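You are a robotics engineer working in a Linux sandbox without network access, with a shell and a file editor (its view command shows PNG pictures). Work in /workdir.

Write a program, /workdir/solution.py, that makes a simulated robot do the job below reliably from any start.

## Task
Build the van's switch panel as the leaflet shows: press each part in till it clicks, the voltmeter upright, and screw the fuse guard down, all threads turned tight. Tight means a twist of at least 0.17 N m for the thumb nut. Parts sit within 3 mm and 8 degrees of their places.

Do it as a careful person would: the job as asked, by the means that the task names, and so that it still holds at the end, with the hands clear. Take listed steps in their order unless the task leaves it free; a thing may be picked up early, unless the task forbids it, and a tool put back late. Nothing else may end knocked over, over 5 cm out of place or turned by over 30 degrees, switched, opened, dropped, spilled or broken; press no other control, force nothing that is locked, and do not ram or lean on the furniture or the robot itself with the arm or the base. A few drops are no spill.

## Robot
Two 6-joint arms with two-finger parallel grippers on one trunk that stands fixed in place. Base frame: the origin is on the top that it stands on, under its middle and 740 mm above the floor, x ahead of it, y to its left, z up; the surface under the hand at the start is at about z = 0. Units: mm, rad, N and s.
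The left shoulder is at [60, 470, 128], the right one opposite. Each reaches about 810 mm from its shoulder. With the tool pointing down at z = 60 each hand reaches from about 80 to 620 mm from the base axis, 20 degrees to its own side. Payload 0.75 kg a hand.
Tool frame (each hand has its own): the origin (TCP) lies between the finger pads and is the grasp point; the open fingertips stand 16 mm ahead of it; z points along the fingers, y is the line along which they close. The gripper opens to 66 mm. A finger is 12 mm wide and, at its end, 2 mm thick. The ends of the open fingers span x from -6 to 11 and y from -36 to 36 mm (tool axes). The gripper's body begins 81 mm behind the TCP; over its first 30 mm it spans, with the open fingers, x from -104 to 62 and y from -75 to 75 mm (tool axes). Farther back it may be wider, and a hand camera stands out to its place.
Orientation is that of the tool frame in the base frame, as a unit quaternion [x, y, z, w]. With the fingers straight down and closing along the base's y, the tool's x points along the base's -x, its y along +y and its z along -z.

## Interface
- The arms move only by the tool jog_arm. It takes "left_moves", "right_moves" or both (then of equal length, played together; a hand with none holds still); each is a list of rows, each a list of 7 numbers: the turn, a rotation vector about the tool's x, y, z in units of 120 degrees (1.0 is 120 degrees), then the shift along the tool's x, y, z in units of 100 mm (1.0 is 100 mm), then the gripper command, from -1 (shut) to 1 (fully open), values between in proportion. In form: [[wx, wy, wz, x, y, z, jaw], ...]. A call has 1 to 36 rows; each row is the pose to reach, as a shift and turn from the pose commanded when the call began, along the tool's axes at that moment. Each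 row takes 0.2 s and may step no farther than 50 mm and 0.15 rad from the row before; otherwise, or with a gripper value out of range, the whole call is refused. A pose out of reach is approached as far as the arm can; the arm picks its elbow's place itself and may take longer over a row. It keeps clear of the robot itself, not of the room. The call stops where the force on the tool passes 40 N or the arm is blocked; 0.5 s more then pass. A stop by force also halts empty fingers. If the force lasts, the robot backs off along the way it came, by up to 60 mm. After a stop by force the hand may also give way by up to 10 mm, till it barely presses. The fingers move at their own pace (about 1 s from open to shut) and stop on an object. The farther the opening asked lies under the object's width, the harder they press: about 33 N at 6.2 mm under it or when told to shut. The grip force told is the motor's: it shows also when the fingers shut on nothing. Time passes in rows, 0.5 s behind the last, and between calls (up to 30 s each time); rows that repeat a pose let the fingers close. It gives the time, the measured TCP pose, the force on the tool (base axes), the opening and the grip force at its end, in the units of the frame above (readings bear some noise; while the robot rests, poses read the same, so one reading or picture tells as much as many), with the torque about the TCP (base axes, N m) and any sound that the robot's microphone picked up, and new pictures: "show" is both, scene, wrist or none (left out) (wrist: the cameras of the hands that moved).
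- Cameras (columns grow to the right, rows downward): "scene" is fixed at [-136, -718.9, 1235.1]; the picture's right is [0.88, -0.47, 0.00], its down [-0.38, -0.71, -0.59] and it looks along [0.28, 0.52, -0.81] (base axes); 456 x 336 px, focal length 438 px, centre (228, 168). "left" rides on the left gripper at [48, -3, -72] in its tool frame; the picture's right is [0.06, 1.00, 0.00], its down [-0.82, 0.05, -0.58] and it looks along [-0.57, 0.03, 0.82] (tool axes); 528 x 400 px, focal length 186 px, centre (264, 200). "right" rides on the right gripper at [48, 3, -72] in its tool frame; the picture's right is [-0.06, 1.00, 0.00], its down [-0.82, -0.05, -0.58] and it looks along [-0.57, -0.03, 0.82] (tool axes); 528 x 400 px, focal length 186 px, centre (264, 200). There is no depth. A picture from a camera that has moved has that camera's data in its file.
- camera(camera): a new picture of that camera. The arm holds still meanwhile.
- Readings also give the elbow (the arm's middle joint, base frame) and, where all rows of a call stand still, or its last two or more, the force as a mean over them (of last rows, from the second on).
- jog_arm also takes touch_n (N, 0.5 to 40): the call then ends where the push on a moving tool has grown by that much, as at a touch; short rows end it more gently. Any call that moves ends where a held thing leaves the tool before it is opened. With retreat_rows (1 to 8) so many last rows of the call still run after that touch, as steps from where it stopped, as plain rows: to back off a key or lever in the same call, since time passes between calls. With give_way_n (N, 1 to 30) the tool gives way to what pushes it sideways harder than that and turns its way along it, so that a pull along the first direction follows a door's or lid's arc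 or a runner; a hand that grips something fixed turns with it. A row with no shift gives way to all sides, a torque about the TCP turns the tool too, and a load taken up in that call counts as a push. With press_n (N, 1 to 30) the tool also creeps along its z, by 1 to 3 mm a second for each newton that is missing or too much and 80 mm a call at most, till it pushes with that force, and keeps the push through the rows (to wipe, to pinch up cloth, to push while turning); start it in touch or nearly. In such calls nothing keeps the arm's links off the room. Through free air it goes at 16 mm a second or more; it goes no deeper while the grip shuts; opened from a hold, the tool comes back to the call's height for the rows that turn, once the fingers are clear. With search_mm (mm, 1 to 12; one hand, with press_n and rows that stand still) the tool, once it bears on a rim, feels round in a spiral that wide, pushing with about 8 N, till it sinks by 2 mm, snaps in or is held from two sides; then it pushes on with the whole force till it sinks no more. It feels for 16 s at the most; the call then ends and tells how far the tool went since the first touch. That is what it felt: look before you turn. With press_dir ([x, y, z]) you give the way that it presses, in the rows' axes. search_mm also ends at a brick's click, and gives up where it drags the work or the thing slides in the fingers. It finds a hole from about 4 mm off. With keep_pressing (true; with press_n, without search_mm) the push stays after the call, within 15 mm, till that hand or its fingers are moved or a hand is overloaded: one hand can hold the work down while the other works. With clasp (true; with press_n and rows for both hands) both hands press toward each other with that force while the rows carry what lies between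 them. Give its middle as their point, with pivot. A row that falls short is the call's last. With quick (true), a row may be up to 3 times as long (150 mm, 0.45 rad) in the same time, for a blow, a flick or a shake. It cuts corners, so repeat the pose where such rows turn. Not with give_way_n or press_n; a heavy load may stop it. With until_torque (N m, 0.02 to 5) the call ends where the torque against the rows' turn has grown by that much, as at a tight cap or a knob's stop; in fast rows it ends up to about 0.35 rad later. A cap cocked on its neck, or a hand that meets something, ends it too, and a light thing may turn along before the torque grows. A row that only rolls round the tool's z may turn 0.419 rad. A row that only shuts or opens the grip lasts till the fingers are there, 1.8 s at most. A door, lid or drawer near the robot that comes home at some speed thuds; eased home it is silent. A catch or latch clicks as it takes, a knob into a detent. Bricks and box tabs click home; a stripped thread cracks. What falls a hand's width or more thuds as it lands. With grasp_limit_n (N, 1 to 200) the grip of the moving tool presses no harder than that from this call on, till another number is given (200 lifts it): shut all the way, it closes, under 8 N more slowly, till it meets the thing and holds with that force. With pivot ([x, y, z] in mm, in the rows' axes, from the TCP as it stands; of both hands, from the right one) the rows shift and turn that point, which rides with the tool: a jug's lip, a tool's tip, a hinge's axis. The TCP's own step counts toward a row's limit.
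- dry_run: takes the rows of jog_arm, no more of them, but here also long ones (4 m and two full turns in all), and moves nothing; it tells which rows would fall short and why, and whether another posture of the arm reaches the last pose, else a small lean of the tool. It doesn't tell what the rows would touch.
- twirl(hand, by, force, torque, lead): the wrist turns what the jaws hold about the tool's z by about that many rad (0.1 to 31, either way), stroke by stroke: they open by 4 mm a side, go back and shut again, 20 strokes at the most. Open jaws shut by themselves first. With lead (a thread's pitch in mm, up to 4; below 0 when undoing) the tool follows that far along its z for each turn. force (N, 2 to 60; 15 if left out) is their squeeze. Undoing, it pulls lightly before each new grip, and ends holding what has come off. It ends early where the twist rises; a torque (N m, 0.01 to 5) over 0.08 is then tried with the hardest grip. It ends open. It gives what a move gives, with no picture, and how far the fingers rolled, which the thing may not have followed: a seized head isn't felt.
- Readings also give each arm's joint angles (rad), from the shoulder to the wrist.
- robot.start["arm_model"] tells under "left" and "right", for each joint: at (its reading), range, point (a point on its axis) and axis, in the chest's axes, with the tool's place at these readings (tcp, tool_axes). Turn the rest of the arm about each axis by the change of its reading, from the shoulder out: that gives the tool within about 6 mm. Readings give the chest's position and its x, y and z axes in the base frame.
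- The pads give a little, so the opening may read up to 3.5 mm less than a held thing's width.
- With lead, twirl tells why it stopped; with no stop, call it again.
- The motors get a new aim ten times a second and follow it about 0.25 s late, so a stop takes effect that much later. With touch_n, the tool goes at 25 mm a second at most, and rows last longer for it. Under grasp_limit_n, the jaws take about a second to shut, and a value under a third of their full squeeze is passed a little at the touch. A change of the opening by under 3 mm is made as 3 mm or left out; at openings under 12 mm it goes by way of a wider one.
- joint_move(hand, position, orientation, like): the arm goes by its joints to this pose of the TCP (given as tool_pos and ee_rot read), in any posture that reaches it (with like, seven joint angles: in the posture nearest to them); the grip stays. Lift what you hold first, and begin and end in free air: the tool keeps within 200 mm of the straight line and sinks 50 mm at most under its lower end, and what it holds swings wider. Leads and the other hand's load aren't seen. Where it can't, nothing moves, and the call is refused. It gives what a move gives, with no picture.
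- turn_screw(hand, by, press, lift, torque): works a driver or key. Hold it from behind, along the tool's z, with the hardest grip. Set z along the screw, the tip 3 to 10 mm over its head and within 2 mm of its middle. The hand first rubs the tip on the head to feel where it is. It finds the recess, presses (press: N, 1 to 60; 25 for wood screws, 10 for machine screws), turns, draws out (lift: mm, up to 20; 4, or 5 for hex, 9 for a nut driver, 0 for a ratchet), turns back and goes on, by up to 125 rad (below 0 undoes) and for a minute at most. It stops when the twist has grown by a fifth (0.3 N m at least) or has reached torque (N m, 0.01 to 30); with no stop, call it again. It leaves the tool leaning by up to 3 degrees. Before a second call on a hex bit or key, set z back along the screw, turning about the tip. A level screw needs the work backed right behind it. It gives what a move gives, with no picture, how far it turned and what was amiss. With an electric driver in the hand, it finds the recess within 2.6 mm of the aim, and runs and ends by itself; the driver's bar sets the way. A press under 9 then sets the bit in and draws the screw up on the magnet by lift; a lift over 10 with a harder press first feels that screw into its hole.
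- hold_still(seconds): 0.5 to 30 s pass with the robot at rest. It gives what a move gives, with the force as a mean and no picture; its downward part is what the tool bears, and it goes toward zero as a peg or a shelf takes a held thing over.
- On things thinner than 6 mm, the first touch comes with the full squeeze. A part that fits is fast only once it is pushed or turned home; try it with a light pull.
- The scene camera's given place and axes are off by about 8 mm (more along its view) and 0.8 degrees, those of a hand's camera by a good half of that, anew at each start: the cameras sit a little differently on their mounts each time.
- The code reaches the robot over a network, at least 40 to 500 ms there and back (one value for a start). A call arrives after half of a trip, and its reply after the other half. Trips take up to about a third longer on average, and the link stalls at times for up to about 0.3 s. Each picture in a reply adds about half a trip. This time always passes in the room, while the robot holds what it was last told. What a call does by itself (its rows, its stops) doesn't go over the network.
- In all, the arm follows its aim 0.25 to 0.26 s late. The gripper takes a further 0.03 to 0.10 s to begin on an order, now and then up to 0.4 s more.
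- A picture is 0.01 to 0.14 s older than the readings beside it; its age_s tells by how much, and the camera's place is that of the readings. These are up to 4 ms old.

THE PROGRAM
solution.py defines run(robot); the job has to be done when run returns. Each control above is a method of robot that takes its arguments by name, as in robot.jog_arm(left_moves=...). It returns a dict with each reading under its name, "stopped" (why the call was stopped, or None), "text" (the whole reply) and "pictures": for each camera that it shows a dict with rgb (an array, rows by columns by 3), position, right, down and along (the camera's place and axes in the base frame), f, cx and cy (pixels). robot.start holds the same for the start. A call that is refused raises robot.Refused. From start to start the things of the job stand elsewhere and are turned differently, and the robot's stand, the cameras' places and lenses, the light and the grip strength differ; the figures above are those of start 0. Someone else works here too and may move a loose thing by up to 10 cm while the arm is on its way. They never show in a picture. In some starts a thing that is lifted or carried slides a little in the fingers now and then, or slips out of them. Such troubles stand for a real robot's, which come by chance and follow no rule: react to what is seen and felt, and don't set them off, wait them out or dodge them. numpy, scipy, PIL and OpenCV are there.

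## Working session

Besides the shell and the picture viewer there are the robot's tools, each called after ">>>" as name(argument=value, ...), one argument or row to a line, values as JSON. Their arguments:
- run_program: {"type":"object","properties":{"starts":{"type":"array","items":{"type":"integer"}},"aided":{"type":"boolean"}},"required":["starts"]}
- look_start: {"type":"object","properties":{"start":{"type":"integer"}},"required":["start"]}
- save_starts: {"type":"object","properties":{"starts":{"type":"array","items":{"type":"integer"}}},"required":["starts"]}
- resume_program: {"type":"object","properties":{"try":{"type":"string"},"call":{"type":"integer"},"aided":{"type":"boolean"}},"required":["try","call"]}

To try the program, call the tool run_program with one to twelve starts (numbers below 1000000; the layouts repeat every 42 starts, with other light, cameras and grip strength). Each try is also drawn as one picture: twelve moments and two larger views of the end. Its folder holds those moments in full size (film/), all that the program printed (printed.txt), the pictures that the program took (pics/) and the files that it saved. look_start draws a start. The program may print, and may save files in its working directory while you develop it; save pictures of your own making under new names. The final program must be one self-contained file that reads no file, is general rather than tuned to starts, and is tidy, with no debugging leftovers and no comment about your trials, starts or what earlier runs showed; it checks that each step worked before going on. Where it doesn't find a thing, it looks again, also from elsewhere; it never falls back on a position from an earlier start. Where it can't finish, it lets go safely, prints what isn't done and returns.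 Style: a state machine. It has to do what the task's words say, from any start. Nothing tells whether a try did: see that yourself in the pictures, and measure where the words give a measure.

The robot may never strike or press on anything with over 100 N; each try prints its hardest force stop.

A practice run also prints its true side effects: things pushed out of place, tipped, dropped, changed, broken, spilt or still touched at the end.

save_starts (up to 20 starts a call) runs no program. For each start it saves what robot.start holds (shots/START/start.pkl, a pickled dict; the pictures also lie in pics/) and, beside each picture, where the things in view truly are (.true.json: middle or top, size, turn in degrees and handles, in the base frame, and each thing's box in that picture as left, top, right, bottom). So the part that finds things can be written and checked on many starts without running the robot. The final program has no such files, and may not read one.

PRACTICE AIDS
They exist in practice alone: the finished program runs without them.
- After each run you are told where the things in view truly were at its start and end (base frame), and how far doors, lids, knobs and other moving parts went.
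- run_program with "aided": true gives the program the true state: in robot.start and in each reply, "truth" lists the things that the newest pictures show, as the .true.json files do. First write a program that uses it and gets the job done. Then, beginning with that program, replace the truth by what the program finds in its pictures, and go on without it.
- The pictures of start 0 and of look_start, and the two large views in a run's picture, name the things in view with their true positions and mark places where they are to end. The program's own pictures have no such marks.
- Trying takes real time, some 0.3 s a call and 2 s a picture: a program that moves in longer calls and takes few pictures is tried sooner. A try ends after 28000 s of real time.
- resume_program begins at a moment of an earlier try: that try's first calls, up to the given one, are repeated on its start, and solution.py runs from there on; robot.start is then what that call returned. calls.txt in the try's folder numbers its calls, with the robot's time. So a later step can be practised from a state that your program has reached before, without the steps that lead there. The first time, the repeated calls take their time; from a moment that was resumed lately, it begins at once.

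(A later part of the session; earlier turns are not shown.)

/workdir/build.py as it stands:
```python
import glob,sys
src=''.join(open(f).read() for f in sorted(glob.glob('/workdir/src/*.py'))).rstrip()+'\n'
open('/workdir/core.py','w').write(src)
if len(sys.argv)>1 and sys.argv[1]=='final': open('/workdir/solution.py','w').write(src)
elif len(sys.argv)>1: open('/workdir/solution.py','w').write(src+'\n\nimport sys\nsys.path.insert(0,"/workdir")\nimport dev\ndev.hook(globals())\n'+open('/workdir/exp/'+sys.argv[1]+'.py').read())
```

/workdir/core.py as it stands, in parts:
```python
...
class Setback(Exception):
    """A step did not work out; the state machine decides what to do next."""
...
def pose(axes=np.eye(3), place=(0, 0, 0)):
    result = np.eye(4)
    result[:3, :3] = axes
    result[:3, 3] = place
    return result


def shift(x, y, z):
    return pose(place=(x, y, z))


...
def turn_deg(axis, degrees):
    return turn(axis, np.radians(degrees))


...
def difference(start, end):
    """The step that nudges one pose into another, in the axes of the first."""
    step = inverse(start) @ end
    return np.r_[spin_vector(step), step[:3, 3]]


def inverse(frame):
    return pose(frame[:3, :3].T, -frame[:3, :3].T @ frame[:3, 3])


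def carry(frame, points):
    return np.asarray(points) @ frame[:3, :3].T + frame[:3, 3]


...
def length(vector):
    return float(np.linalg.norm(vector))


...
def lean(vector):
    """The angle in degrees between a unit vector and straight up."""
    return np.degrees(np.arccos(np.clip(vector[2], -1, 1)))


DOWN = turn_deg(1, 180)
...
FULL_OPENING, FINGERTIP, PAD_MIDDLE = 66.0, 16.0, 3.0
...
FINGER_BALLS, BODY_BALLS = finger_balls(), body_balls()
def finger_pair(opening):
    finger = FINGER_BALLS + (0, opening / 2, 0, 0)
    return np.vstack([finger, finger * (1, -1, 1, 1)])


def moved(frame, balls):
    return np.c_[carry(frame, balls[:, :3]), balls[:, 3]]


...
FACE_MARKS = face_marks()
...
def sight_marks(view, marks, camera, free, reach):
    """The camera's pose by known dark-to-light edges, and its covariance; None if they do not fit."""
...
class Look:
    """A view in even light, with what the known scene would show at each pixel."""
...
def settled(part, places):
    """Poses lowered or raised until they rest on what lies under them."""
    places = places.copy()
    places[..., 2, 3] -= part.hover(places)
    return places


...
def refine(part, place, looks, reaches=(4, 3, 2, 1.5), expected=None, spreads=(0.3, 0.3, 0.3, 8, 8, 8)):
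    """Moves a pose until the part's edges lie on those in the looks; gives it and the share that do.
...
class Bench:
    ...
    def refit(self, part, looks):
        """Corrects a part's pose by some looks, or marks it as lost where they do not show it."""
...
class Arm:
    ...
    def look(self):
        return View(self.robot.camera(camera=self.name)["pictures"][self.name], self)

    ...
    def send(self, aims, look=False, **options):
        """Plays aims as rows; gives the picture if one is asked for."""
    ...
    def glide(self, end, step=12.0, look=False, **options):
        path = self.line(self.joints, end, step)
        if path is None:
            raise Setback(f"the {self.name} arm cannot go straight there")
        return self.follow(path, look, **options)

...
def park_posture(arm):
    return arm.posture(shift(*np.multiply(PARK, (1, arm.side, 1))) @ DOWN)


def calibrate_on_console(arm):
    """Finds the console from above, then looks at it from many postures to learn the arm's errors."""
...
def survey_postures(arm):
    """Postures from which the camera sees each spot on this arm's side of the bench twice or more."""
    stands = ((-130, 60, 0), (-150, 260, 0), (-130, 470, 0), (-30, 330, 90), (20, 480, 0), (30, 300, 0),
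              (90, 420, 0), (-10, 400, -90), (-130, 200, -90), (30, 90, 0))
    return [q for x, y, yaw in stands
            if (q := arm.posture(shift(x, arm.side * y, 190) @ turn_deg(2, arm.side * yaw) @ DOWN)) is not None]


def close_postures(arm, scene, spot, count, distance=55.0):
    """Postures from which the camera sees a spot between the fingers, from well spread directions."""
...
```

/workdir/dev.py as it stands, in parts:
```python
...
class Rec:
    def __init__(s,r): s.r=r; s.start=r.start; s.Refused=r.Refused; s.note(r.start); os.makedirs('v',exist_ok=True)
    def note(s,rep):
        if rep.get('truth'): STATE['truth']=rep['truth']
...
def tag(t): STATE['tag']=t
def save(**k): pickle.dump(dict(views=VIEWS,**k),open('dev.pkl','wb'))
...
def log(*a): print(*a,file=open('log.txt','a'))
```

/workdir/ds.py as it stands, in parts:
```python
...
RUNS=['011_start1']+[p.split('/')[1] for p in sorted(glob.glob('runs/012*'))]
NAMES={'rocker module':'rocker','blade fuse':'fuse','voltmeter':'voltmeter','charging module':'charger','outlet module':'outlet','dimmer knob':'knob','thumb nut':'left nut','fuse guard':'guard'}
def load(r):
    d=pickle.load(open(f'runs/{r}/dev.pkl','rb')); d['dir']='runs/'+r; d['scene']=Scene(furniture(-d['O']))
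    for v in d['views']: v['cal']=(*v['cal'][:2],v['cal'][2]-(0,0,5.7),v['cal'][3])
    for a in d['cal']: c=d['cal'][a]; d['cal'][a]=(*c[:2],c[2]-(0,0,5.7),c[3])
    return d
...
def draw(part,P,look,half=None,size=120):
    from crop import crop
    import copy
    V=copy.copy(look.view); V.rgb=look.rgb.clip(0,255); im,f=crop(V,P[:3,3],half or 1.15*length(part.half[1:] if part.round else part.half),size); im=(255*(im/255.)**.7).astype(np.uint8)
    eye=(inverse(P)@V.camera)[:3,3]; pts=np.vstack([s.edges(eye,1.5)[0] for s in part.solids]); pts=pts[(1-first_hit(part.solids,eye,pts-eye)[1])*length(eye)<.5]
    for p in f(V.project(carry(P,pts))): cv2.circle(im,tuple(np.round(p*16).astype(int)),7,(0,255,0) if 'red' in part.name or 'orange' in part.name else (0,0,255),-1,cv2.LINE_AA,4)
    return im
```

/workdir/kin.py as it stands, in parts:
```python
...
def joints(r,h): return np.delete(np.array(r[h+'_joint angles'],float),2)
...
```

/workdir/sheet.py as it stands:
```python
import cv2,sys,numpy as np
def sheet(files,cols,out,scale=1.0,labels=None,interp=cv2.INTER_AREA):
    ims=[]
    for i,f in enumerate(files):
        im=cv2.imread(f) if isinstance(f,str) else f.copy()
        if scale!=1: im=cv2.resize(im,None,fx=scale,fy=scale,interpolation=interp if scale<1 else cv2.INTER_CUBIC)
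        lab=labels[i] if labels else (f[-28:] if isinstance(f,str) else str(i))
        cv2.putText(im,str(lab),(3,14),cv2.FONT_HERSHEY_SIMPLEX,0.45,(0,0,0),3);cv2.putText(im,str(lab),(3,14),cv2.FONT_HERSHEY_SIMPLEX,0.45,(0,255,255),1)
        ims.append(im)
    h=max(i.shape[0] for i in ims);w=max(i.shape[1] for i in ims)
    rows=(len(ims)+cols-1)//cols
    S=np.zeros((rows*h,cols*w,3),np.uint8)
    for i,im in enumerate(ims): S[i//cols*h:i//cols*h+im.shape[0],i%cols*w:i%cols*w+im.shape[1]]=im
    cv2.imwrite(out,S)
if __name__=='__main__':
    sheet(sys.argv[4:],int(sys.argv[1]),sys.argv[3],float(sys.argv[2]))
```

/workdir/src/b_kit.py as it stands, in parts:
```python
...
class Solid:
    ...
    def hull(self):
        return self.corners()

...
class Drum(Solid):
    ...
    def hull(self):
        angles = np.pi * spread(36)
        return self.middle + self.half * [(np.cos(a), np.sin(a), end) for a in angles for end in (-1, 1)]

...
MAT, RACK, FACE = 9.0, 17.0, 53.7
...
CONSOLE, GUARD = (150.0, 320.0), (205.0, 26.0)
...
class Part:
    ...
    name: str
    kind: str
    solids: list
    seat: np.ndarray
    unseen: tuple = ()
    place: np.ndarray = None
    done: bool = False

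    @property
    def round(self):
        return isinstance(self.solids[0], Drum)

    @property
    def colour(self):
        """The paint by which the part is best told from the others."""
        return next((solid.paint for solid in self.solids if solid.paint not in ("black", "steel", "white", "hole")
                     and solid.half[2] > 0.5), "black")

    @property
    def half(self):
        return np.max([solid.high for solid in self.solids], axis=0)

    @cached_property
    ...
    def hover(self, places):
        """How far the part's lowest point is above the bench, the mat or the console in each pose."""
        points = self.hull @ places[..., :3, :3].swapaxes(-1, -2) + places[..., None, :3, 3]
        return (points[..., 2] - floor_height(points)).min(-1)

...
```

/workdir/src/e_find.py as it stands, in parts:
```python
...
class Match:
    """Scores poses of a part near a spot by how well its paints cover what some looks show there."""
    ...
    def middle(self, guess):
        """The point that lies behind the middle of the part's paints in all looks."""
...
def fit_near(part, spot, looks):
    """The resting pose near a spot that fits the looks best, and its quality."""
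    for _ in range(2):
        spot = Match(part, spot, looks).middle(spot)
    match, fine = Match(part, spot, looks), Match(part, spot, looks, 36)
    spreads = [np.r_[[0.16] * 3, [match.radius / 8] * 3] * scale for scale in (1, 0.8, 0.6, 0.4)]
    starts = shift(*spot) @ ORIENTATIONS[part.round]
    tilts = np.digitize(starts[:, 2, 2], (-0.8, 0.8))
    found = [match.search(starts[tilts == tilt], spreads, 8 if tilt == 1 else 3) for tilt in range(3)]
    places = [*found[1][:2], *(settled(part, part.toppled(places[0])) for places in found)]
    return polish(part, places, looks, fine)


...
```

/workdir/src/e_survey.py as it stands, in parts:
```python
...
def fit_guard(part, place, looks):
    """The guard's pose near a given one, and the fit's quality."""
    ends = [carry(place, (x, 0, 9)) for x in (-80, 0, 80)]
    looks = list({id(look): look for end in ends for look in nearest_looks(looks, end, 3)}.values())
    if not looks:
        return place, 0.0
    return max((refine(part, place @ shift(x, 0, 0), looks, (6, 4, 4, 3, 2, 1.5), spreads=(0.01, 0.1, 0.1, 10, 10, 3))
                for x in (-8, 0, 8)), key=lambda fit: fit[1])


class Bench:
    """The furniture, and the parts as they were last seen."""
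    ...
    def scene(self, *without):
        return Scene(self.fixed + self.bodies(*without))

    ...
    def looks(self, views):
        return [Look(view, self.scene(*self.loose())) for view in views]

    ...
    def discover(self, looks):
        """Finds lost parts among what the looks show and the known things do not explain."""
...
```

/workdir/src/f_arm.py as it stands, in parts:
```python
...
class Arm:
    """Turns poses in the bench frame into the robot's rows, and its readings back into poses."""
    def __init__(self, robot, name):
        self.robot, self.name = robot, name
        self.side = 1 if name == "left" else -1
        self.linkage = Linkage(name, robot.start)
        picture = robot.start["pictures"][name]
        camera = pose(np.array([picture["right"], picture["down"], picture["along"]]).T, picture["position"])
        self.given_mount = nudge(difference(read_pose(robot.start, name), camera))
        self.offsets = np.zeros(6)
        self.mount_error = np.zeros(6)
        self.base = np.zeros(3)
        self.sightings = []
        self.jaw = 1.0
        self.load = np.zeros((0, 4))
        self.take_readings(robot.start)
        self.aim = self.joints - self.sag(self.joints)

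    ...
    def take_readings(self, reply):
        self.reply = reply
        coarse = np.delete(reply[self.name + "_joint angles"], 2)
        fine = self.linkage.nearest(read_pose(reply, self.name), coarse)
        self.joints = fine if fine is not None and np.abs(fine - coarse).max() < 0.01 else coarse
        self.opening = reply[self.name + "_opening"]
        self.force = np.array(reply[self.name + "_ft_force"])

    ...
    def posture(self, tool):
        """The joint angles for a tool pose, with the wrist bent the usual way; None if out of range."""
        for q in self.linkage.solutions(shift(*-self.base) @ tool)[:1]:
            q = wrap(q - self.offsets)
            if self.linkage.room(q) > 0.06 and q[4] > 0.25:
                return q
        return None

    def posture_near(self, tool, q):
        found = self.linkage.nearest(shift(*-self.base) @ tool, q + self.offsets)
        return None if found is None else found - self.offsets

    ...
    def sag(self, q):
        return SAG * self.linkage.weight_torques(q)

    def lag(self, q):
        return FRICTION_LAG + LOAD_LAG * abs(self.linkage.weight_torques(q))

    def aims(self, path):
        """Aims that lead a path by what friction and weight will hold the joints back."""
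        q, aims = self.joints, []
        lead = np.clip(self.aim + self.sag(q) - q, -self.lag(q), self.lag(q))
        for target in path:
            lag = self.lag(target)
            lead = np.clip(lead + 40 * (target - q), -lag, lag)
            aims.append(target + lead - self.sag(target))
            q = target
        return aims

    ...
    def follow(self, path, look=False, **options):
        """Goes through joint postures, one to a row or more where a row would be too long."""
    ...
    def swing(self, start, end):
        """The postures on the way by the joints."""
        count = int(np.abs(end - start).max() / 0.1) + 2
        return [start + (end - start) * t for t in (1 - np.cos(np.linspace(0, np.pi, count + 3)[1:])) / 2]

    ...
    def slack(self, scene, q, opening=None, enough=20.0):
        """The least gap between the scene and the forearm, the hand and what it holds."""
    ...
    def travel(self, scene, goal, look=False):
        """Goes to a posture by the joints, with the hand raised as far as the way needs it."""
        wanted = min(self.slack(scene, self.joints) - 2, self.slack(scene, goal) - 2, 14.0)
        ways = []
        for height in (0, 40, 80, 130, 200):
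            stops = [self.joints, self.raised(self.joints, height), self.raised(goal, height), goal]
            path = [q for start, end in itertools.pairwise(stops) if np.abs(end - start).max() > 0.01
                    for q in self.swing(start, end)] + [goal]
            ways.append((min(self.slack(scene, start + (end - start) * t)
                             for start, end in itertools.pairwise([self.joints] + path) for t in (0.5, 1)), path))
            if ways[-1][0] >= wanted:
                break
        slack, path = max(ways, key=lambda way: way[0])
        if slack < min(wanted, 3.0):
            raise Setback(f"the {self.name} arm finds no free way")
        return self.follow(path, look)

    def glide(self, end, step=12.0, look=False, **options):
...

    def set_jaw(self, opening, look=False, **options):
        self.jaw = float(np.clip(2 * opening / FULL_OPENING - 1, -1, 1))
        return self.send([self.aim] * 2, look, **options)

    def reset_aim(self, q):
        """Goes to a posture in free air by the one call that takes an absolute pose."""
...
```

```bash
cd /workdir && export OMP_NUM_THREADS=1 && python3 - <<'E'
s=open('src/e_find.py').read()
s=s.replace('''    for _ in range(2):
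        spot = Match(part, spot, looks).middle(spot)''','''    if not looks:
        return shift(*spot), 0.0
    for _ in range(2):
        spot = Match(part, spot, looks).middle(spot)''')
open('src/e_find.py','w').write(s)
s=open('src/e_survey.py').read()
s=s.replace("for x in (-8, 0, 8))","for x in (-14, -7, 0, 7, 14))")
open('src/e_survey.py','w').write(s)
E
python3 build.py && (python3 t13.py 2 3 >/tmp/a; python3 t13.py 5 7 >>/tmp/a & python3 t13.py 7 11 > /tmp/b; wait; cat /tmp/a /tmp/b) | cut -c1-220
python3 - <<'E'
from ds import *
for r in RUNS:
    d=load(r); last={}
    for v in d['views']:
        cur={}
        for t in v['truth'] or []:
            if t['name'] in NAMES: cur.setdefault(t['name'],[]).append(np.array(t['centre'])-d['O'])
        for n,cs in cur.items():
            known=last.setdefault(n,[]); mx={'rocker module':4,'blade fuse':4,'thumb nut':2}.get(n,1)
            for c in cs:
                if not any(length(c-k)<5 for k in known):
                    if len(known)>=mx:
                        gone=min([k for k in known if not any(length(k-x)<5 for x in cs)],key=lambda k:length(k-c))
                        ds=[round(length(w['tool'][:3,3]-gone)) for w in d['views'][:v['id']+1] if w['arm']==v['arm']]
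                        print(r,n,'view',v['id'],v['tag'] if isinstance(v['tag'],str) else v['tag'][0],gone,'->',c,'dist now',ds[-1],'before',ds[-4:-1],'min before',min(ds[:-1]))
                    known.append(c)
E
```

```text
012_start11 27s  ye0.65 bl0.69 gr0.75 re0.72
   LOST voltmeter ch0.72 ou0.79(0.34) kn0.82(0.39) or0.63(0.52) re0.69(0.44) br0.70 bl0.68 gu0.00[[-1.15  0.03  0.24] -0.2 0.71] le0.81 ri0.78
012_start3 24s  ye0.68 bl0.62 gr0.71 re0.73 vo0.45(0.42) ch0.49 ou0.54(0.45) kn0.74 or0.57(0.52) re0.58(0.47) br0.73 bl0.68
   OFF guard [ 0.93 13.02  1.16] 0 0 q0.00
[[ 0.93 13.02  1.16] -0.2 0.42] le0.72
   OFF right nut [-1.16  0.34  5.23] 149 0 q0.56

012_start4 18s  ye0.79 bl0.77(0.57) gr0.79(0.56) re0.76(0.38)
   LOST voltmeter
   OFF charger [ 97.34 194.75   6.35] 139 0 q0.49

   LOST outlet kn0.78 or0.77 re0.40(0.35) br0.58 bl0.68
   OFF guard [ 77.79 455.47 -16.76] 1 0 q0.00
[[ 77.79 455.47 -16.76] -2.0 0.46]
   LOST left nut
   LOST right nut
012_start5 25s  ye0.76 bl0.75(0.33) gr0.74(0.34) re0.75(0.31) vo0.64(0.42) ch0.65(0.33) ou0.79(0.67) kn0.79(0.41) or0.67(0.53) re0.75(0.44) br0.71 bl0.65 gu0.00[[1.27 0.57 0.02] -0.0 0.64] le0.72 ri0.69
012_start7 23s  ye0.71 bl0.71 gr0.70 re0.64 vo0.57(0.42) ch0.65 ou0.76(0.43) kn0.74 or0.59(0.36) re0.67 br0.52 bl0.63 gu0.00[[-1.   -0.01  0.48] 0.3 0.58] le0.76 ri0.72
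012_start8 16s  ye0.67 bl0.54 gr0.74 re0.73 vo0.59(0.32)
   LOST charger
   LOST outlet
   LOST knob or0.57(0.52) re0.63(0.45) br0.69
   LOST blue fuse
   OFF guard [184.21 441.01 -13.44] 1 0 q0.00
[[184.21 441.01 -13.44] 87.8 0.47]
   LOST left nut
   LOST right nut
012_start9 24s  ye0.80 bl0.73 gr0.76 re0.74 vo0.53(0.42) ch0.69 ou0.81(0.46) kn0.80(0.50) or0.60(0.53) re0.72(0.49) br0.73 bl0.77 gu0.00[[-0.68 -0.53  0.17] 0.0 0.55] le0.82 ri0.79
011_start1 blade fuse view 34 rocker module [ 44. 335.  12.] -> [ 37. 275.  12.] dist now 110 before [151, 147, 130] min before 117
011_start1 rocker module view 46 blade fuse [ 70. 230.  21.] -> [117. 240.  21.] dist now 89 before [121, 121, 102] min before 56
012_start11 rocker module view 51 blade fuse [-45. 385.  21.] -> [-46. 436.  19.] dist now 123 before [216, 207, 201] min before 55
012_start3 rocker module view 39 rocker module [-42. 323.  21.] -> [-120.  363.   21.] dist now 142 before [56, 56, 55] min before 55
012_start8 rocker module view 30 rocker module [-117.  210.   21.] -> [-60. 209.  21.] dist now 79 before [276, 169, 254] min before 169
012_start9 voltmeter view 85 thumb nut [  39. -270.   26.] -> [  54. -293.   25.] dist now 161 before [90, 84, 74] min before 56
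```

```bash
cd /workdir && export OMP_NUM_THREADS=1
cat > src/h_plan.py <<'E'
# ----------------------------------------------------------------------------------------------
# Choosing grasps
# ----------------------------------------------------------------------------------------------

APPROACH, LIFT = 32.0, 25.0
REST_SPOTS = [(x, y) for x in (-112, -60, 0, 60) for y in range(-360, 361, 40) if x < -100 or abs(y) > 220]


@dataclass(eq=False)
class Grasp:
    """The tool's pose in a part's frame, with the fingers closing along the part's x."""
    tool: np.ndarray
    width: float
    tilt: float


def grasp_at(point, depth, tilt, width):
    """The grasp that has a point of the part on the fingers' middle line, so deep behind their tips."""
    tool = shift(*point) @ turn_deg(0, tilt) @ turn_deg(2, 90) @ DOWN
    return Grasp(tool @ shift(-PAD_MIDDLE, 0, depth - FINGERTIP), width, tilt)


def grasps_of(part):
    if part.kind == "guard":
        return [Grasp(shift(x, 0, 0) @ turn_deg(1, tilt) @ DOWN @ shift(0, 0, 4 - FINGERTIP), GUARD[1], tilt)
                for x in (-32,) for tilt in (0, -12, 12, -24, 24)]
    grasps = []
    for tilt in range(-165, 181, 15):
        sine, cosine = np.sin(np.radians(tilt)), np.cos(np.radians(tilt))
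        if part.kind == "rocker":
            grasps.append(grasp_at((0, 0, 6.2), 7, tilt, 43.2))
        elif part.kind == "fuse":
            aside = np.sign(sine) * (1.9 - 5 * abs(cosine)) * (abs(sine) > 0.3)
            grasps.append(grasp_at((0, aside, 3.4 - 2.4 * cosine), 0, tilt, 18.9))
        elif part.kind == "module":
            grasps.append(grasp_at((0, 0, 11.5), 4.5, tilt, 35.6) if abs(tilt) < 120 else grasp_at((0, 0, -9), 5, tilt, 27.7))
        else:
            grasps.append(grasp_at((0, 0, 1.5 * (part.kind == "nut")), 3.5, tilt, 2 * part.half[0]))
    return grasps


def alike_poses(part, place, step=15):
    """The turns about its own axis, in degrees, that leave a part's shape as it is, with the poses."""
    if part.round:
        level = np.degrees(np.arctan2(-place[2, 0], place[2, 1]))
        angles = level + np.arange(0, 360, step)
    else:
        angles = (0, 180)
    return [(angle, place @ turn_deg(2, angle)) for angle in angles]


def effort(arm, scene, tool, opening, gap):
    """How awkward it is to have the open hand at a pose and to come and go; infinite if it cannot be."""
    if tool[2, 2] > -0.5:
        return np.inf
    postures = [arm.posture(place) for place in (tool, tool @ shift(0, 0, -APPROACH), shift(0, 0, LIFT) @ tool)]
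    if any(q is None for q in postures) or np.ptp(postures, axis=0).max() > 0.6:
        return np.inf
    fingers = scene.slack(moved(tool, finger_pair(opening)), 6)
    if fingers < gap or scene.slack(moved(tool, BODY_BALLS), 4) < 3 or arm.slack(scene, postures[1], opening, 4) < 3:
        return np.inf
    q = postures[0]
    return ((lean(-tool[:3, 2]) / 45) ** 2 + max(0, 0.5 - arm.linkage.room(q)) * 3 + max(0, 0.7 - q[4]) * 2
            + max(0, -0.3 - q[2]) + max(0, gap + 2 - fingers) / 3)


class Planner:
    """Finds the ways to take one part to its seat: at once, or by putting it down in a better pose."""

    def __init__(self, arms, bench, part):
        self.arms, self.part = arms, part
        self.scene = bench.scene(part)
        self.grasps = grasps_of(part)
        self.gap = -0.2 if part.kind == "fuse" else 0.8
        self.seat_efforts, self.rest_values = {}, {}
        self.rests = self.rest_poses()

    def effort(self, arm, grasp, place):
        return effort(arm, self.scene, place @ grasp.tool, grasp.width + 9, self.gap)

    def rest_poses(self):
        """Poses on free spots of the mat in which the part stands, or lies if it cannot stand."""
        part, rests = self.part, []
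        room = length(part.half[:2]) + 22
        for x, y in REST_SPOTS:
            if self.scene.slack(np.array([(x, y, MAT + 22, 0)]), room) < 21.9 or part.kind == "guard":
                continue
            rests.append(settled(part, shift(x, y, 30) @ turn_deg(0, 90 * (part.kind == "fuse"))))
        return rests

    def seats(self, dial=None):
        seat = self.part.seat
        if self.part.name == "voltmeter":
            return [] if dial is None else [seat @ turn_deg(2, -dial)]
        return [place for _, place in alike_poses(self.part, seat)]

    def best_seat(self, arm, grasp, dial=None):
        """(effort, pose) of the best way round in which to hold the part to its seat."""
        if abs(grasp.tilt) > (20 if self.part.round else 62):
            return np.inf, None
        key = (arm, grasp, dial if dial is None else round(dial))
        if key not in self.seat_efforts:
            started = shift(0, 0, self.part.leeway)
            self.seat_efforts[key] = min([(np.inf, None)] + [(self.effort(arm, grasp, started @ seat), seat)
                                                            for seat in self.seats(dial)], key=lambda way: way[0])
        return self.seat_efforts[key]

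    def picks(self, place, dial=None):
        """Each way to pick the part up from a pose: (effort, arm, grasp, alike pose, dial)."""
        for angle, alike in alike_poses(self.part, place):
            for arm, grasp in itertools.product(self.arms, self.grasps):
                cost = self.effort(arm, grasp, alike) if (alike @ grasp.tool)[2, 2] < -0.5 else np.inf
                if np.isfinite(cost):
                    yield cost + 3 * abs(alike[2, 0]), arm, grasp, alike, None if dial is None else dial - angle

    def direct(self, place, dial=None):
        """The best pick from a pose after which the part can go straight to its seat: (effort, pick)."""
        ways = [(pick[0] + 1.5 * self.best_seat(pick[1], pick[2], pick[4])[0], pick) for pick in self.picks(place, dial)]
        return min(ways, key=lambda way: way[0], default=(np.inf, None))


E
python3 - <<'E'
s=open('src/b_kit.py').read()
s=s.replace('''    @property
    def colour(self):''','''    @property
    def leeway(self):
        """How far above its seat the part is let go, to be pressed or turned home from there."""
        return {"rocker": 11.0, "module": 6.0, "knob": 4.0, "fuse": 2.0, "guard": 1.0, "nut": 3.0}[self.kind]

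    @property
    def colour(self):''')
open('src/b_kit.py','w').write(s)
s=open('src/f_arm.py').read()
s=s.replace('''        self.jaw = 1.0
''','''        self.jaw = 1.0
        self.trim = np.zeros(6)
''')
s=s.replace('''        lead = np.clip(self.aim + self.sag(q) - q, -self.lag(q), self.lag(q))''','''        lead = np.clip(self.aim - self.trim + self.sag(q) - q, -self.lag(q), self.lag(q))''')
s=s.replace("aims.append(target + lead - self.sag(target))","aims.append(target + lead - self.sag(target) + self.trim)")
s=s.replace('''            raise Setback(f"the {self.name} arm finds no free way")
''','''            raise Setback(f"the {self.name} arm finds no free way")
        self.trim = np.zeros(6)
''')
s=s.replace('''    def set_jaw(self''','''    def miss(self, tool):
        """How far the fingertips are from where a tool pose would have them."""
        tips = [(PAD_MIDDLE, y, z) for y in (-15, 15) for z in (5, 30)]
        return float(np.linalg.norm(carry(tool, tips) - carry(self.tool, tips), axis=1).max())

    def settle(self, tool, within=0.4, tries=4):
        """Corrects the aim, in free air, until the tool has come to a pose that it was sent to."""
        target = self.posture_near(tool, self.joints)
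        for _ in range(tries):
            if self.miss(tool) < within:
                break
            self.trim = np.clip(self.trim + target - self.joints, -0.03, 0.03)
            self.follow([target])

    def set_jaw(self''')
open('src/f_arm.py','w').write(s)
s=open('dev.py').read()
s+='''
def mark(name,arms,bench,**extra):
    st=dict(arms={a.name:{k:v for k,v in vars(a).items() if k not in('robot','linkage','reply','sightings')} for a in arms},parts=[{k:v for k,v in vars(p).items() if k in('place','done','dial','seat')} for p in bench.parts],foot=bench.foot,start=STATE['start'],extra=extra,truth=STATE['truth'])
    pickle.dump(st,open(f'mark_{name}.pkl','wb')); log('MARK',name,'call',STATE['n'])
def restore(G,robot,path):
    st=pickle.load(open(glob.glob('/workdir/runs/'+path)[0],'rb')); STATE['start']=st['start']; STATE['truth']=st['truth']
    class R: start=st['start']
    arms=[]
    for n,v in st['arms'].items():
        a=G['Arm'](R,n); vars(a).update(v); a.robot=robot; a.take_readings(robot.start); arms.append(a)
    b=G['Bench'](st['foot']); b.foot=st['foot']
    for p,v in zip(b.parts,st['parts']): vars(p).update(v)
    return arms,b,st['extra']
'''
s=s.replace("s.note(r.start); os.makedirs","s.note(r.start); STATE['start']={k:v for k,v in r.start.items()}; os.makedirs")
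open('dev.py','w').write(s)
E
cat > exp/common.py <<'E'
def startup(robot):
    arms=[Arm(robot,n) for n in('left','right')]
    for a in arms:
        a.base=np.array([-340.,0,0]); a.reset_aim(park_posture(a))
    for a in arms:
        dev.tag('cal'); calibrate_on_console(a); a.follow(a.swing(a.joints,park_posture(a)))
        dev.log(a.name,len(a.sightings),np.degrees(a.offsets),np.degrees(a.mount_error[:3]),a.mount_error[3:],a.base,a.finger_check)
    foot=(arms[0].base+arms[1].base)/2; bench=Bench(foot); bench.foot=foot; views=[]; dev.tag('survey')
    for a in arms:
        views+=[a.travel(bench.scene(),q,True) for q in survey_postures(a)]; a.travel(bench.scene(),park_posture(a))
    bench.discover(bench.looks(views))
    for p in bench.parts: dev.log(p.name,None if p.place is None else (p.place[:3,3],round(lean(p.place[:3,2]))))
    return arms,bench
def cals(arms): return {a.name:(a.offsets,a.mount_error,a.base,a.given_mount) for a in arms}
E
cat > exp/s0.py <<'E'
exec(open('/workdir/exp/common.py').read())
def run(robot):
    robot=dev.Rec(robot); arms,bench=startup(robot); dev.mark('survey',arms,bench); dev.save(cal=cals(arms))
E
python3 build.py s0
```

```text
(no output)
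```

>>> run_program(
  starts=[2],
  aided=true,
)

```text
start 2: the program ran to its end; ended at 205 s after 46 calls; force stops 0; side effects: none; picture: runs/013_start2/film.png
truly, at the start (base frame, mm): fuse guard middle [405.0, -330.0, 18.0], turned -88.0 degrees; rocker module middle [206.0, -40.0, 21.0], turned 111.0 degrees; rocker module middle [195.0, 183.0, 20.0], turned -168.0 degrees; rocker module middle [303.0, 280.0, 21.0], turned -175.0 degrees; rocker module middle [255.0, 424.0, 17.0], turned 101.0 degrees; blade fuse middle [467.0, 233.0, 12.0], turned -54.0 degrees; blade fuse middle [395.0, 378.0, 12.0], turned 118.0 degrees; blade fuse middle [381.0, 278.0, 12.0], turned -102.0 degrees; blade fuse middle [400.0, 207.0, 12.0], turned -24.0 degrees; voltmeter middle [267.0, -303.0, 26.0], turned -16.0 degrees; charging module middle [333.0, -322.0, 26.0], turned 10.0 degrees; outlet module middle [193.0, -298.0, 26.0], turned 95.0 degrees; dimmer knob middle [238.0, -226.0, 17.0], turned 5.0 degrees; thumb nut middle [225.0, -166.0, 16.0], turned -131.0 degrees; thumb nut middle [198.0, -115.0, 16.0], turned -90.0 degrees; switch console middle [340.0, -20.0, 45.0], turned -90.0 degrees
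truly, at the end (base frame, mm): fuse guard middle [405.0, -330.0, 18.0], turned -88.0 degrees; rocker module middle [206.0, -40.0, 21.0], turned 111.0 degrees; rocker module middle [195.0, 183.0, 20.0], turned -168.0 degrees; rocker module middle [303.0, 280.0, 21.0], turned -175.0 degrees; rocker module middle [255.0, 424.0, 17.0], turned 101.0 degrees; blade fuse middle [467.0, 233.0, 12.0], turned -54.0 degrees; blade fuse middle [395.0, 378.0, 12.0], turned 118.0 degrees; blade fuse middle [381.0, 278.0, 12.0], turned -102.0 degrees; blade fuse middle [400.0, 207.0, 12.0], turned -24.0 degrees; voltmeter middle [267.0, -303.0, 26.0], turned -16.0 degrees; charging module middle [333.0, -322.0, 26.0], turned 10.0 degrees; outlet module middle [193.0, -298.0, 26.0], turned 95.0 degrees; dimmer knob middle [238.0, -226.0, 17.0], turned 5.0 degrees; thumb nut middle [225.0, -166.0, 16.0], turned -131.0 degrees; thumb nut middle [198.0, -115.0, 16.0], turned -90.0 degrees; orange t-shirt middle [398.0, -757.0, 32.0], its own corners (two of the hem, then the upper outer ends) [[337.0, -761.0, 2.0], [390.0, -755.0, 1.0], [431.0, -858.0, 1.0], [347.0, -682.0, 1.0]], the middle of its top edge [481.0, -766.0, 3.0], 18% lying open
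```

```bash
cd /workdir && cat runs/013_start2/log.txt && tail -3 runs/013_start2/calls.txt && ls src runs/013_start2
```

```text
left 10 [ 0.31  0.08 -0.01 -1.51  1.25  1.68] [-0.26  0.31 -0.61] [-6.23 -0.73  9.48] [-336.59   17.97    0.39] (array([ 3.88, -0.19, 16.  ]), 64.58164415361861)
right 10 [ 0.3  -0.1   0.01 -0.78  0.49  1.71] [ 0.11  0.06 -0.02] [-0.82  1.06  1.94] [-338.18   20.35   -0.43] (array([ 3.73,  0.25, 16.  ]), 64.56559588430216)
yellow rocker (array([-134.02,  -20.04,   21.15]), 82)
blue rocker (array([-144.87,  203.17,   20.79]), 82)
green rocker (array([-38.02, 300.05,  22.18]), 83)
red rocker (array([-85.56, 443.22,  17.71]), 56)
voltmeter (array([ -73.52, -283.04,   26.54]), 4)
charger (array([  -6.76, -301.81,   26.36]), 0)
outlet (array([-146.72, -278.21,   26.62]), 0)
knob (array([-101.9 , -206.01,   17.34]), 5)
orange fuse (array([126.53, 253.39,  12.17]), 87)
red fuse (array([ 54.44, 397.34,  12.28]), 87)
brown fuse (array([ 41.03, 298.3 ,  11.93]), 93)
blue fuse (array([ 59.9 , 226.83,  12.28]), 91)
guard (array([  65.2 , -309.88,   18.37]), 0)
left nut (array([-141.84,  -95.24,   16.26]), 1)
right nut (array([-114.93, -146.16,   16.37]), 1)
MARK survey call 46
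44 195.1 s jog_arm
45 200.6 s jog_arm
46 204.6 s jog_arm
runs/013_start2:
calls.txt
dev.pkl
film
film.png
log.txt
mark_survey.pkl
pics
printed.txt
solution.py
v

src:
a_base.py
b_kit.py
c_scene.py
d_view.py
e_find.py
e_survey.py
f_arm.py
g_look.py
h_plan.py
```

```bash
cd /workdir && export OMP_NUM_THREADS=1
cat > exp/p1.py <<'E'
log=dev.log
def truth(part,O):
    nm={'rocker':'rocker module','fuse':'blade fuse','nut':'thumb nut','knob':'dimmer knob','guard':'fuse guard'}.get(part.kind) or {'voltmeter':'voltmeter','charger':'charging module','outlet':'outlet module'}[part.name]
    T=[t for t in dev.STATE['truth'] if t['name']==nm]
    if not T: return None
    t=min(T,key=lambda t:length(t['centre']-O-part.place[:3,3])); return t['centre']-O,t['yaw'],t['tilt']
def run(robot):
    robot=dev.Rec(robot); arms,bench,_=dev.restore(globals(),robot,'013*/mark_survey.pkl'); O=np.array([340,-20,0])
    try:
        part=bench.parts[2]; arm=arms[0]; dev.tag('close')
        views=[arm.travel(bench.scene(),q,True) for q in close_postures(arm,bench.scene(),part.place[:3,3],3)]
        log('refit',bench.refit(part,bench.looks(views)),part.place[:3,3],lean(part.place[:3,2]),truth(part,O))
        plan=Planner(arms,bench,part); cost,(c,arm,grasp,place,dial)=plan.direct(part.place); log('plan',cost,c,arm.name,grasp.tilt,lean(-(place@grasp.tool)[:3,2]))
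        tool=place@grasp.tool; pre=tool@shift(0,0,-APPROACH); arm.jaw=2*(grasp.width+10)/66-1; dev.tag('pick')
        arm.travel(bench.scene(),arm.posture(pre)); log('miss',arm.miss(pre)); 
        for i in range(3): arm.settle(pre,.2,1); log('miss',arm.miss(pre),np.degrees(arm.posture(pre)-arm.joints))
        arm.look()
        arm.glide(tool,6); log('at grasp',arm.miss(tool),difference(tool,arm.tool),arm.force); arm.look()
        arm.set_jaw(0,True); log('closed',arm.opening,arm.reply['left_grip_force'],difference(tool,arm.tool),arm.force,truth(part,O))
        v=arm.glide(shift(0,0,LIFT)@tool,6,True); log('lifted',arm.opening,truth(part,O))
        part.place=None; held=inverse(grasp.tool); L=Look(v,bench.scene())
        P,e=refine(part,v.tool@held,[L],spreads=(.2,.03,.03,.5,3,3)); log('in hand',e,difference(v.tool@held,P),P[:3,3],lean(P[:3,2])); held=inverse(v.tool)@P
        from ds import draw
        ims=[draw(part,P,L,size=300)]
        seat=plan.best_seat(arm,grasp)[1]; hover=shift(0,0,26)@seat; dev.tag('hover'); arm.load=np.c_[carry(held,part.hull),0*part.hull[:,0]]
        arm.travel(bench.scene(),arm.posture(shift(0,0,10)@hover@inverse(held))); T=hover@inverse(held); arm.glide(T,5); log('miss',arm.miss(T)); arm.settle(T,.3); log('miss',arm.miss(T))
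        v=arm.look(); L=Look(v,bench.scene()); P,e=refine(part,v.tool@held,[L],spreads=(.2,.03,.03,.5,3,3)); log('in hand',e,difference(v.tool@held,P),P[:3,3],lean(P[:3,2])); held=inverse(v.tool)@P; ims.append(draw(part,P,L,size=300))
        part.place=P; log(truth(part,O)); part.place=None
        f=sight_marks(v,FACE_MARKS,v.camera,v.free,4); log('sight',None if f is None else (difference(P,f[0]@inverse(v.camera)@P),np.sqrt(np.diag(f[1]))))
        from sheet import sheet
        sheet(ims+[v.rgb.astype(np.uint8)[:300,100:400]],3,'a.png',1)
        dev.mark('hover',arms,bench,held=held,seat=seat,fix=f[0]@inverse(v.camera))
    finally: dev.save()
E
python3 build.py p1
```

```text
(no output)
```

>>> resume_program(
  try="013_start2",
  call=46,
  aided=true,
)

```text
start 2: the program ran to its end; ended at 261 s after 21 calls; force stops 0; side effects: sp rocker3 is still touched; sp rocker3 does not stay where it was left; picture: runs/014_start2/film.png
truly, at the start (base frame, mm): fuse guard middle [405.0, -330.0, 18.0], turned -88.0 degrees; rocker module middle [206.0, -40.0, 21.0], turned 111.0 degrees; rocker module middle [195.0, 183.0, 20.0], turned -168.0 degrees; rocker module middle [303.0, 280.0, 21.0], turned -175.0 degrees; rocker module middle [255.0, 424.0, 17.0], turned 101.0 degrees; blade fuse middle [467.0, 233.0, 12.0], turned -54.0 degrees; blade fuse middle [395.0, 378.0, 12.0], turned 118.0 degrees; blade fuse middle [381.0, 278.0, 12.0], turned -102.0 degrees; blade fuse middle [400.0, 207.0, 12.0], turned -24.0 degrees; voltmeter middle [267.0, -303.0, 26.0], turned -16.0 degrees; charging module middle [333.0, -322.0, 26.0], turned 10.0 degrees; outlet module middle [193.0, -298.0, 26.0], turned 95.0 degrees; dimmer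 knob middle [238.0, -226.0, 17.0], turned 5.0 degrees; thumb nut middle [225.0, -166.0, 16.0], turned -131.0 degrees; thumb nut middle [198.0, -115.0, 16.0], turned -90.0 degrees; switch console middle [340.0, -20.0, 45.0], turned -90.0 degrees
truly, at the end (base frame, mm): fuse guard middle [405.0, -330.0, 18.0], turned -88.0 degrees; rocker module middle [206.0, -40.0, 21.0], turned 111.0 degrees; rocker module middle [195.0, 183.0, 20.0], turned -168.0 degrees; rocker module middle [373.0, 8.0, 74.0], turned 90.0 degrees; rocker module middle [255.0, 424.0, 17.0], turned 102.0 degrees; blade fuse middle [467.0, 233.0, 12.0], turned -54.0 degrees; blade fuse middle [395.0, 378.0, 12.0], turned 118.0 degrees; blade fuse middle [381.0, 278.0, 12.0], turned -102.0 degrees; blade fuse middle [400.0, 207.0, 12.0], turned -24.0 degrees; voltmeter middle [267.0, -303.0, 26.0], turned -16.0 degrees; charging module middle [333.0, -322.0, 26.0], turned 10.0 degrees; outlet module middle [193.0, -298.0, 26.0], turned 95.0 degrees; dimmer knob middle [238.0, -226.0, 17.0], turned 5.0 degrees; thumb nut middle [225.0, -166.0, 16.0], turned -131.0 degrees; thumb nut middle [198.0, -115.0, 16.0], turned -90.0 degrees; switch console middle [340.0, -20.0, 45.0], turned -90.0 degrees
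```

```bash
cd /workdir && cat runs/014_start2/log.txt; tail -2 runs/014_start2/calls.txt; python3 - <<'E'
import cv2,glob,numpy as np
from sheet import sheet
f=sorted(glob.glob('runs/014_start2/v/*.png'))[3:]
ims=[cv2.imread(x)[60:360,114:414,::-1] for x in f]; a=cv2.imread('runs/014_start2/a.png')[...,::-1]
sheet(ims+[a[:300,:300],a[:300,300:600]],4,'view/a.png',1)
E
```

```text
refit 0.7460754482900116 [-37.63 300.48  21.38] 83.23950585367226 (array([-37., 300.,  21.]), -175.0, 84)
plan 2.4537145496315436 0.7339513790994047 left 45 38.24001819862106
miss 1.3085354624468784
miss 1.1279347362160135 [-0.09  0.17  0.01 -0.01  0.05  0.05]
miss 0.7184286151797616 [-0.05  0.14  0.02  0.15  0.02 -0.2 ]
miss 0.377490210983318 [ 0.07 -0.12  0.05 -0.12 -0.05  0.02]
at grasp 1.059963201416748 [ 0.    0.    0.   -0.8   0.32  0.59] [-0.2 -0.1  1.6]
closed 42.8 32.2 [ 0.    0.01  0.   -0.93  0.35  1.23] [0.1 0.6 1.6] (array([-38., 301.,  21.]), -174.0, 84)
lifted 42.8 (array([-36., 300.,  46.]), -170.0, 84)
in hand 0.5840894248012926 [ 0.01 -0.    0.01  0.11 -0.57 -0.44] [-36.56 300.    45.47] 82.788464869415
miss 1.2129988967812044
miss 1.5275214254972413
in hand 0.7059810228837933 [ 0.04  0.   -0.01 -0.08  0.79 -0.14] [32.9  28.28 74.05] 2.21939917849118
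(array([33., 28., 74.]), 90.0, 2)
sight (array([ 0.  ,  0.  , -0.  , -0.1 ,  0.38, -0.05]), array([0.  , 0.  , 0.  , 0.2 , 0.24, 0.19]))
MARK hover call 21
66 260.3 s jog_arm
67 260.4 s camera
```

View /workdir/view/a.png

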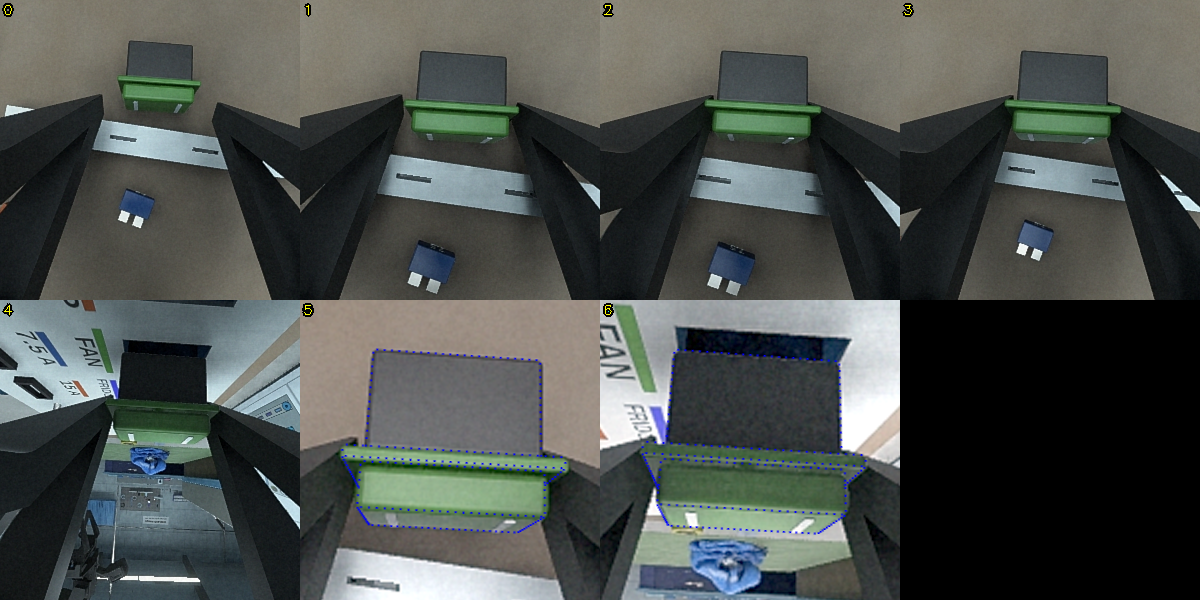

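```bash
cd /workdir && export OMP_NUM_THREADS=1 && cat > exp/p2.py <<'E'
log=dev.log
def run(robot):
    robot=dev.Rec(robot); arms,bench,X=dev.restore(globals(),robot,'014*/mark_hover.pkl'); arm=arms[0]; rec=[]
    def note(k): rec.append((k,arm.reply['t'],arm.aim.copy(),arm.joints.copy(),arm.force.copy()))
    arm.glide(shift(0,0,25)@arm.tool,5); note('up')
    for i in range(4): arm.send([arm.aim]); note('same')
    for i in range(3): arm.take_readings(robot.hold_still(seconds=3)); note('hold')
    for d in [1]*8+[-1]*14+[1]*12:
        arm.send([arm.aim+d*np.radians(.1)]); note('step')
    for i in range(3): arm.take_readings(robot.hold_still(seconds=3)); note('hold')
    q=arm.aim.copy()
    for i in range(6):
        arm.send([q+np.radians(a)*np.array([1,-1,1,1,1,1]) for a in(1,-1,.8,-.7,.6,-.5,.4,-.3,.2,-.1,0)]); note('dither')
    import pickle; pickle.dump(rec,open('rec.pkl','wb'))
    for k,t,a,j,f in rec: log(k,round(t-rec[0][1],1),np.degrees(a-rec[0][2])[0].round(2),np.degrees(j-rec[0][3]),np.degrees(a-j))
E
python3 build.py p2
```

```text
(no output)
```

>>> resume_program(
  try="014_start2",
  call=67,
  aided=true,
)

```text
start 2: the program ran to its end; ended at 337 s after 51 calls; force stops 0; side effects: sp rocker3 is still touched; picture: runs/015_start2/film.png
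truly, at the start (base frame, mm): fuse guard middle [405.0, -330.0, 18.0], turned -88.0 degrees; rocker module middle [206.0, -40.0, 21.0], turned 111.0 degrees; rocker module middle [195.0, 183.0, 20.0], turned -168.0 degrees; rocker module middle [303.0, 280.0, 21.0], turned -175.0 degrees; rocker module middle [255.0, 424.0, 17.0], turned 101.0 degrees; blade fuse middle [467.0, 233.0, 12.0], turned -54.0 degrees; blade fuse middle [395.0, 378.0, 12.0], turned 118.0 degrees; blade fuse middle [381.0, 278.0, 12.0], turned -102.0 degrees; blade fuse middle [400.0, 207.0, 12.0], turned -24.0 degrees; voltmeter middle [267.0, -303.0, 26.0], turned -16.0 degrees; charging module middle [333.0, -322.0, 26.0], turned 10.0 degrees; outlet module middle [193.0, -298.0, 26.0], turned 95.0 degrees; dimmer knob middle [238.0, -226.0, 17.0], turned 5.0 degrees; thumb nut middle [225.0, -166.0, 16.0], turned -131.0 degrees; thumb nut middle [198.0, -115.0, 16.0], turned -90.0 degrees; switch console middle [340.0, -20.0, 45.0], turned -90.0 degrees
truly, at the end (base frame, mm): fuse guard middle [405.0, -330.0, 18.0], turned -88.0 degrees; rocker module middle [206.0, -40.0, 21.0], turned 111.0 degrees; rocker module middle [195.0, 183.0, 20.0], turned -168.0 degrees; rocker module middle [364.0, 6.0, 99.0], turned 90.0 degrees; rocker module middle [255.0, 424.0, 17.0], turned 102.0 degrees; blade fuse middle [467.0, 233.0, 12.0], turned -54.0 degrees; blade fuse middle [395.0, 378.0, 12.0], turned 118.0 degrees; blade fuse middle [381.0, 278.0, 12.0], turned -102.0 degrees; blade fuse middle [400.0, 207.0, 12.0], turned -24.0 degrees; voltmeter middle [267.0, -303.0, 26.0], turned -16.0 degrees; charging module middle [333.0, -322.0, 26.0], turned 10.0 degrees; outlet module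 middle [193.0, -298.0, 26.0], turned 95.0 degrees; dimmer knob middle [238.0, -226.0, 17.0], turned 5.0 degrees; thumb nut middle [225.0, -166.0, 16.0], turned -131.0 degrees; thumb nut middle [198.0, -115.0, 16.0], turned -90.0 degrees; switch console middle [340.0, -20.0, 45.0], turned -90.0 degrees
```

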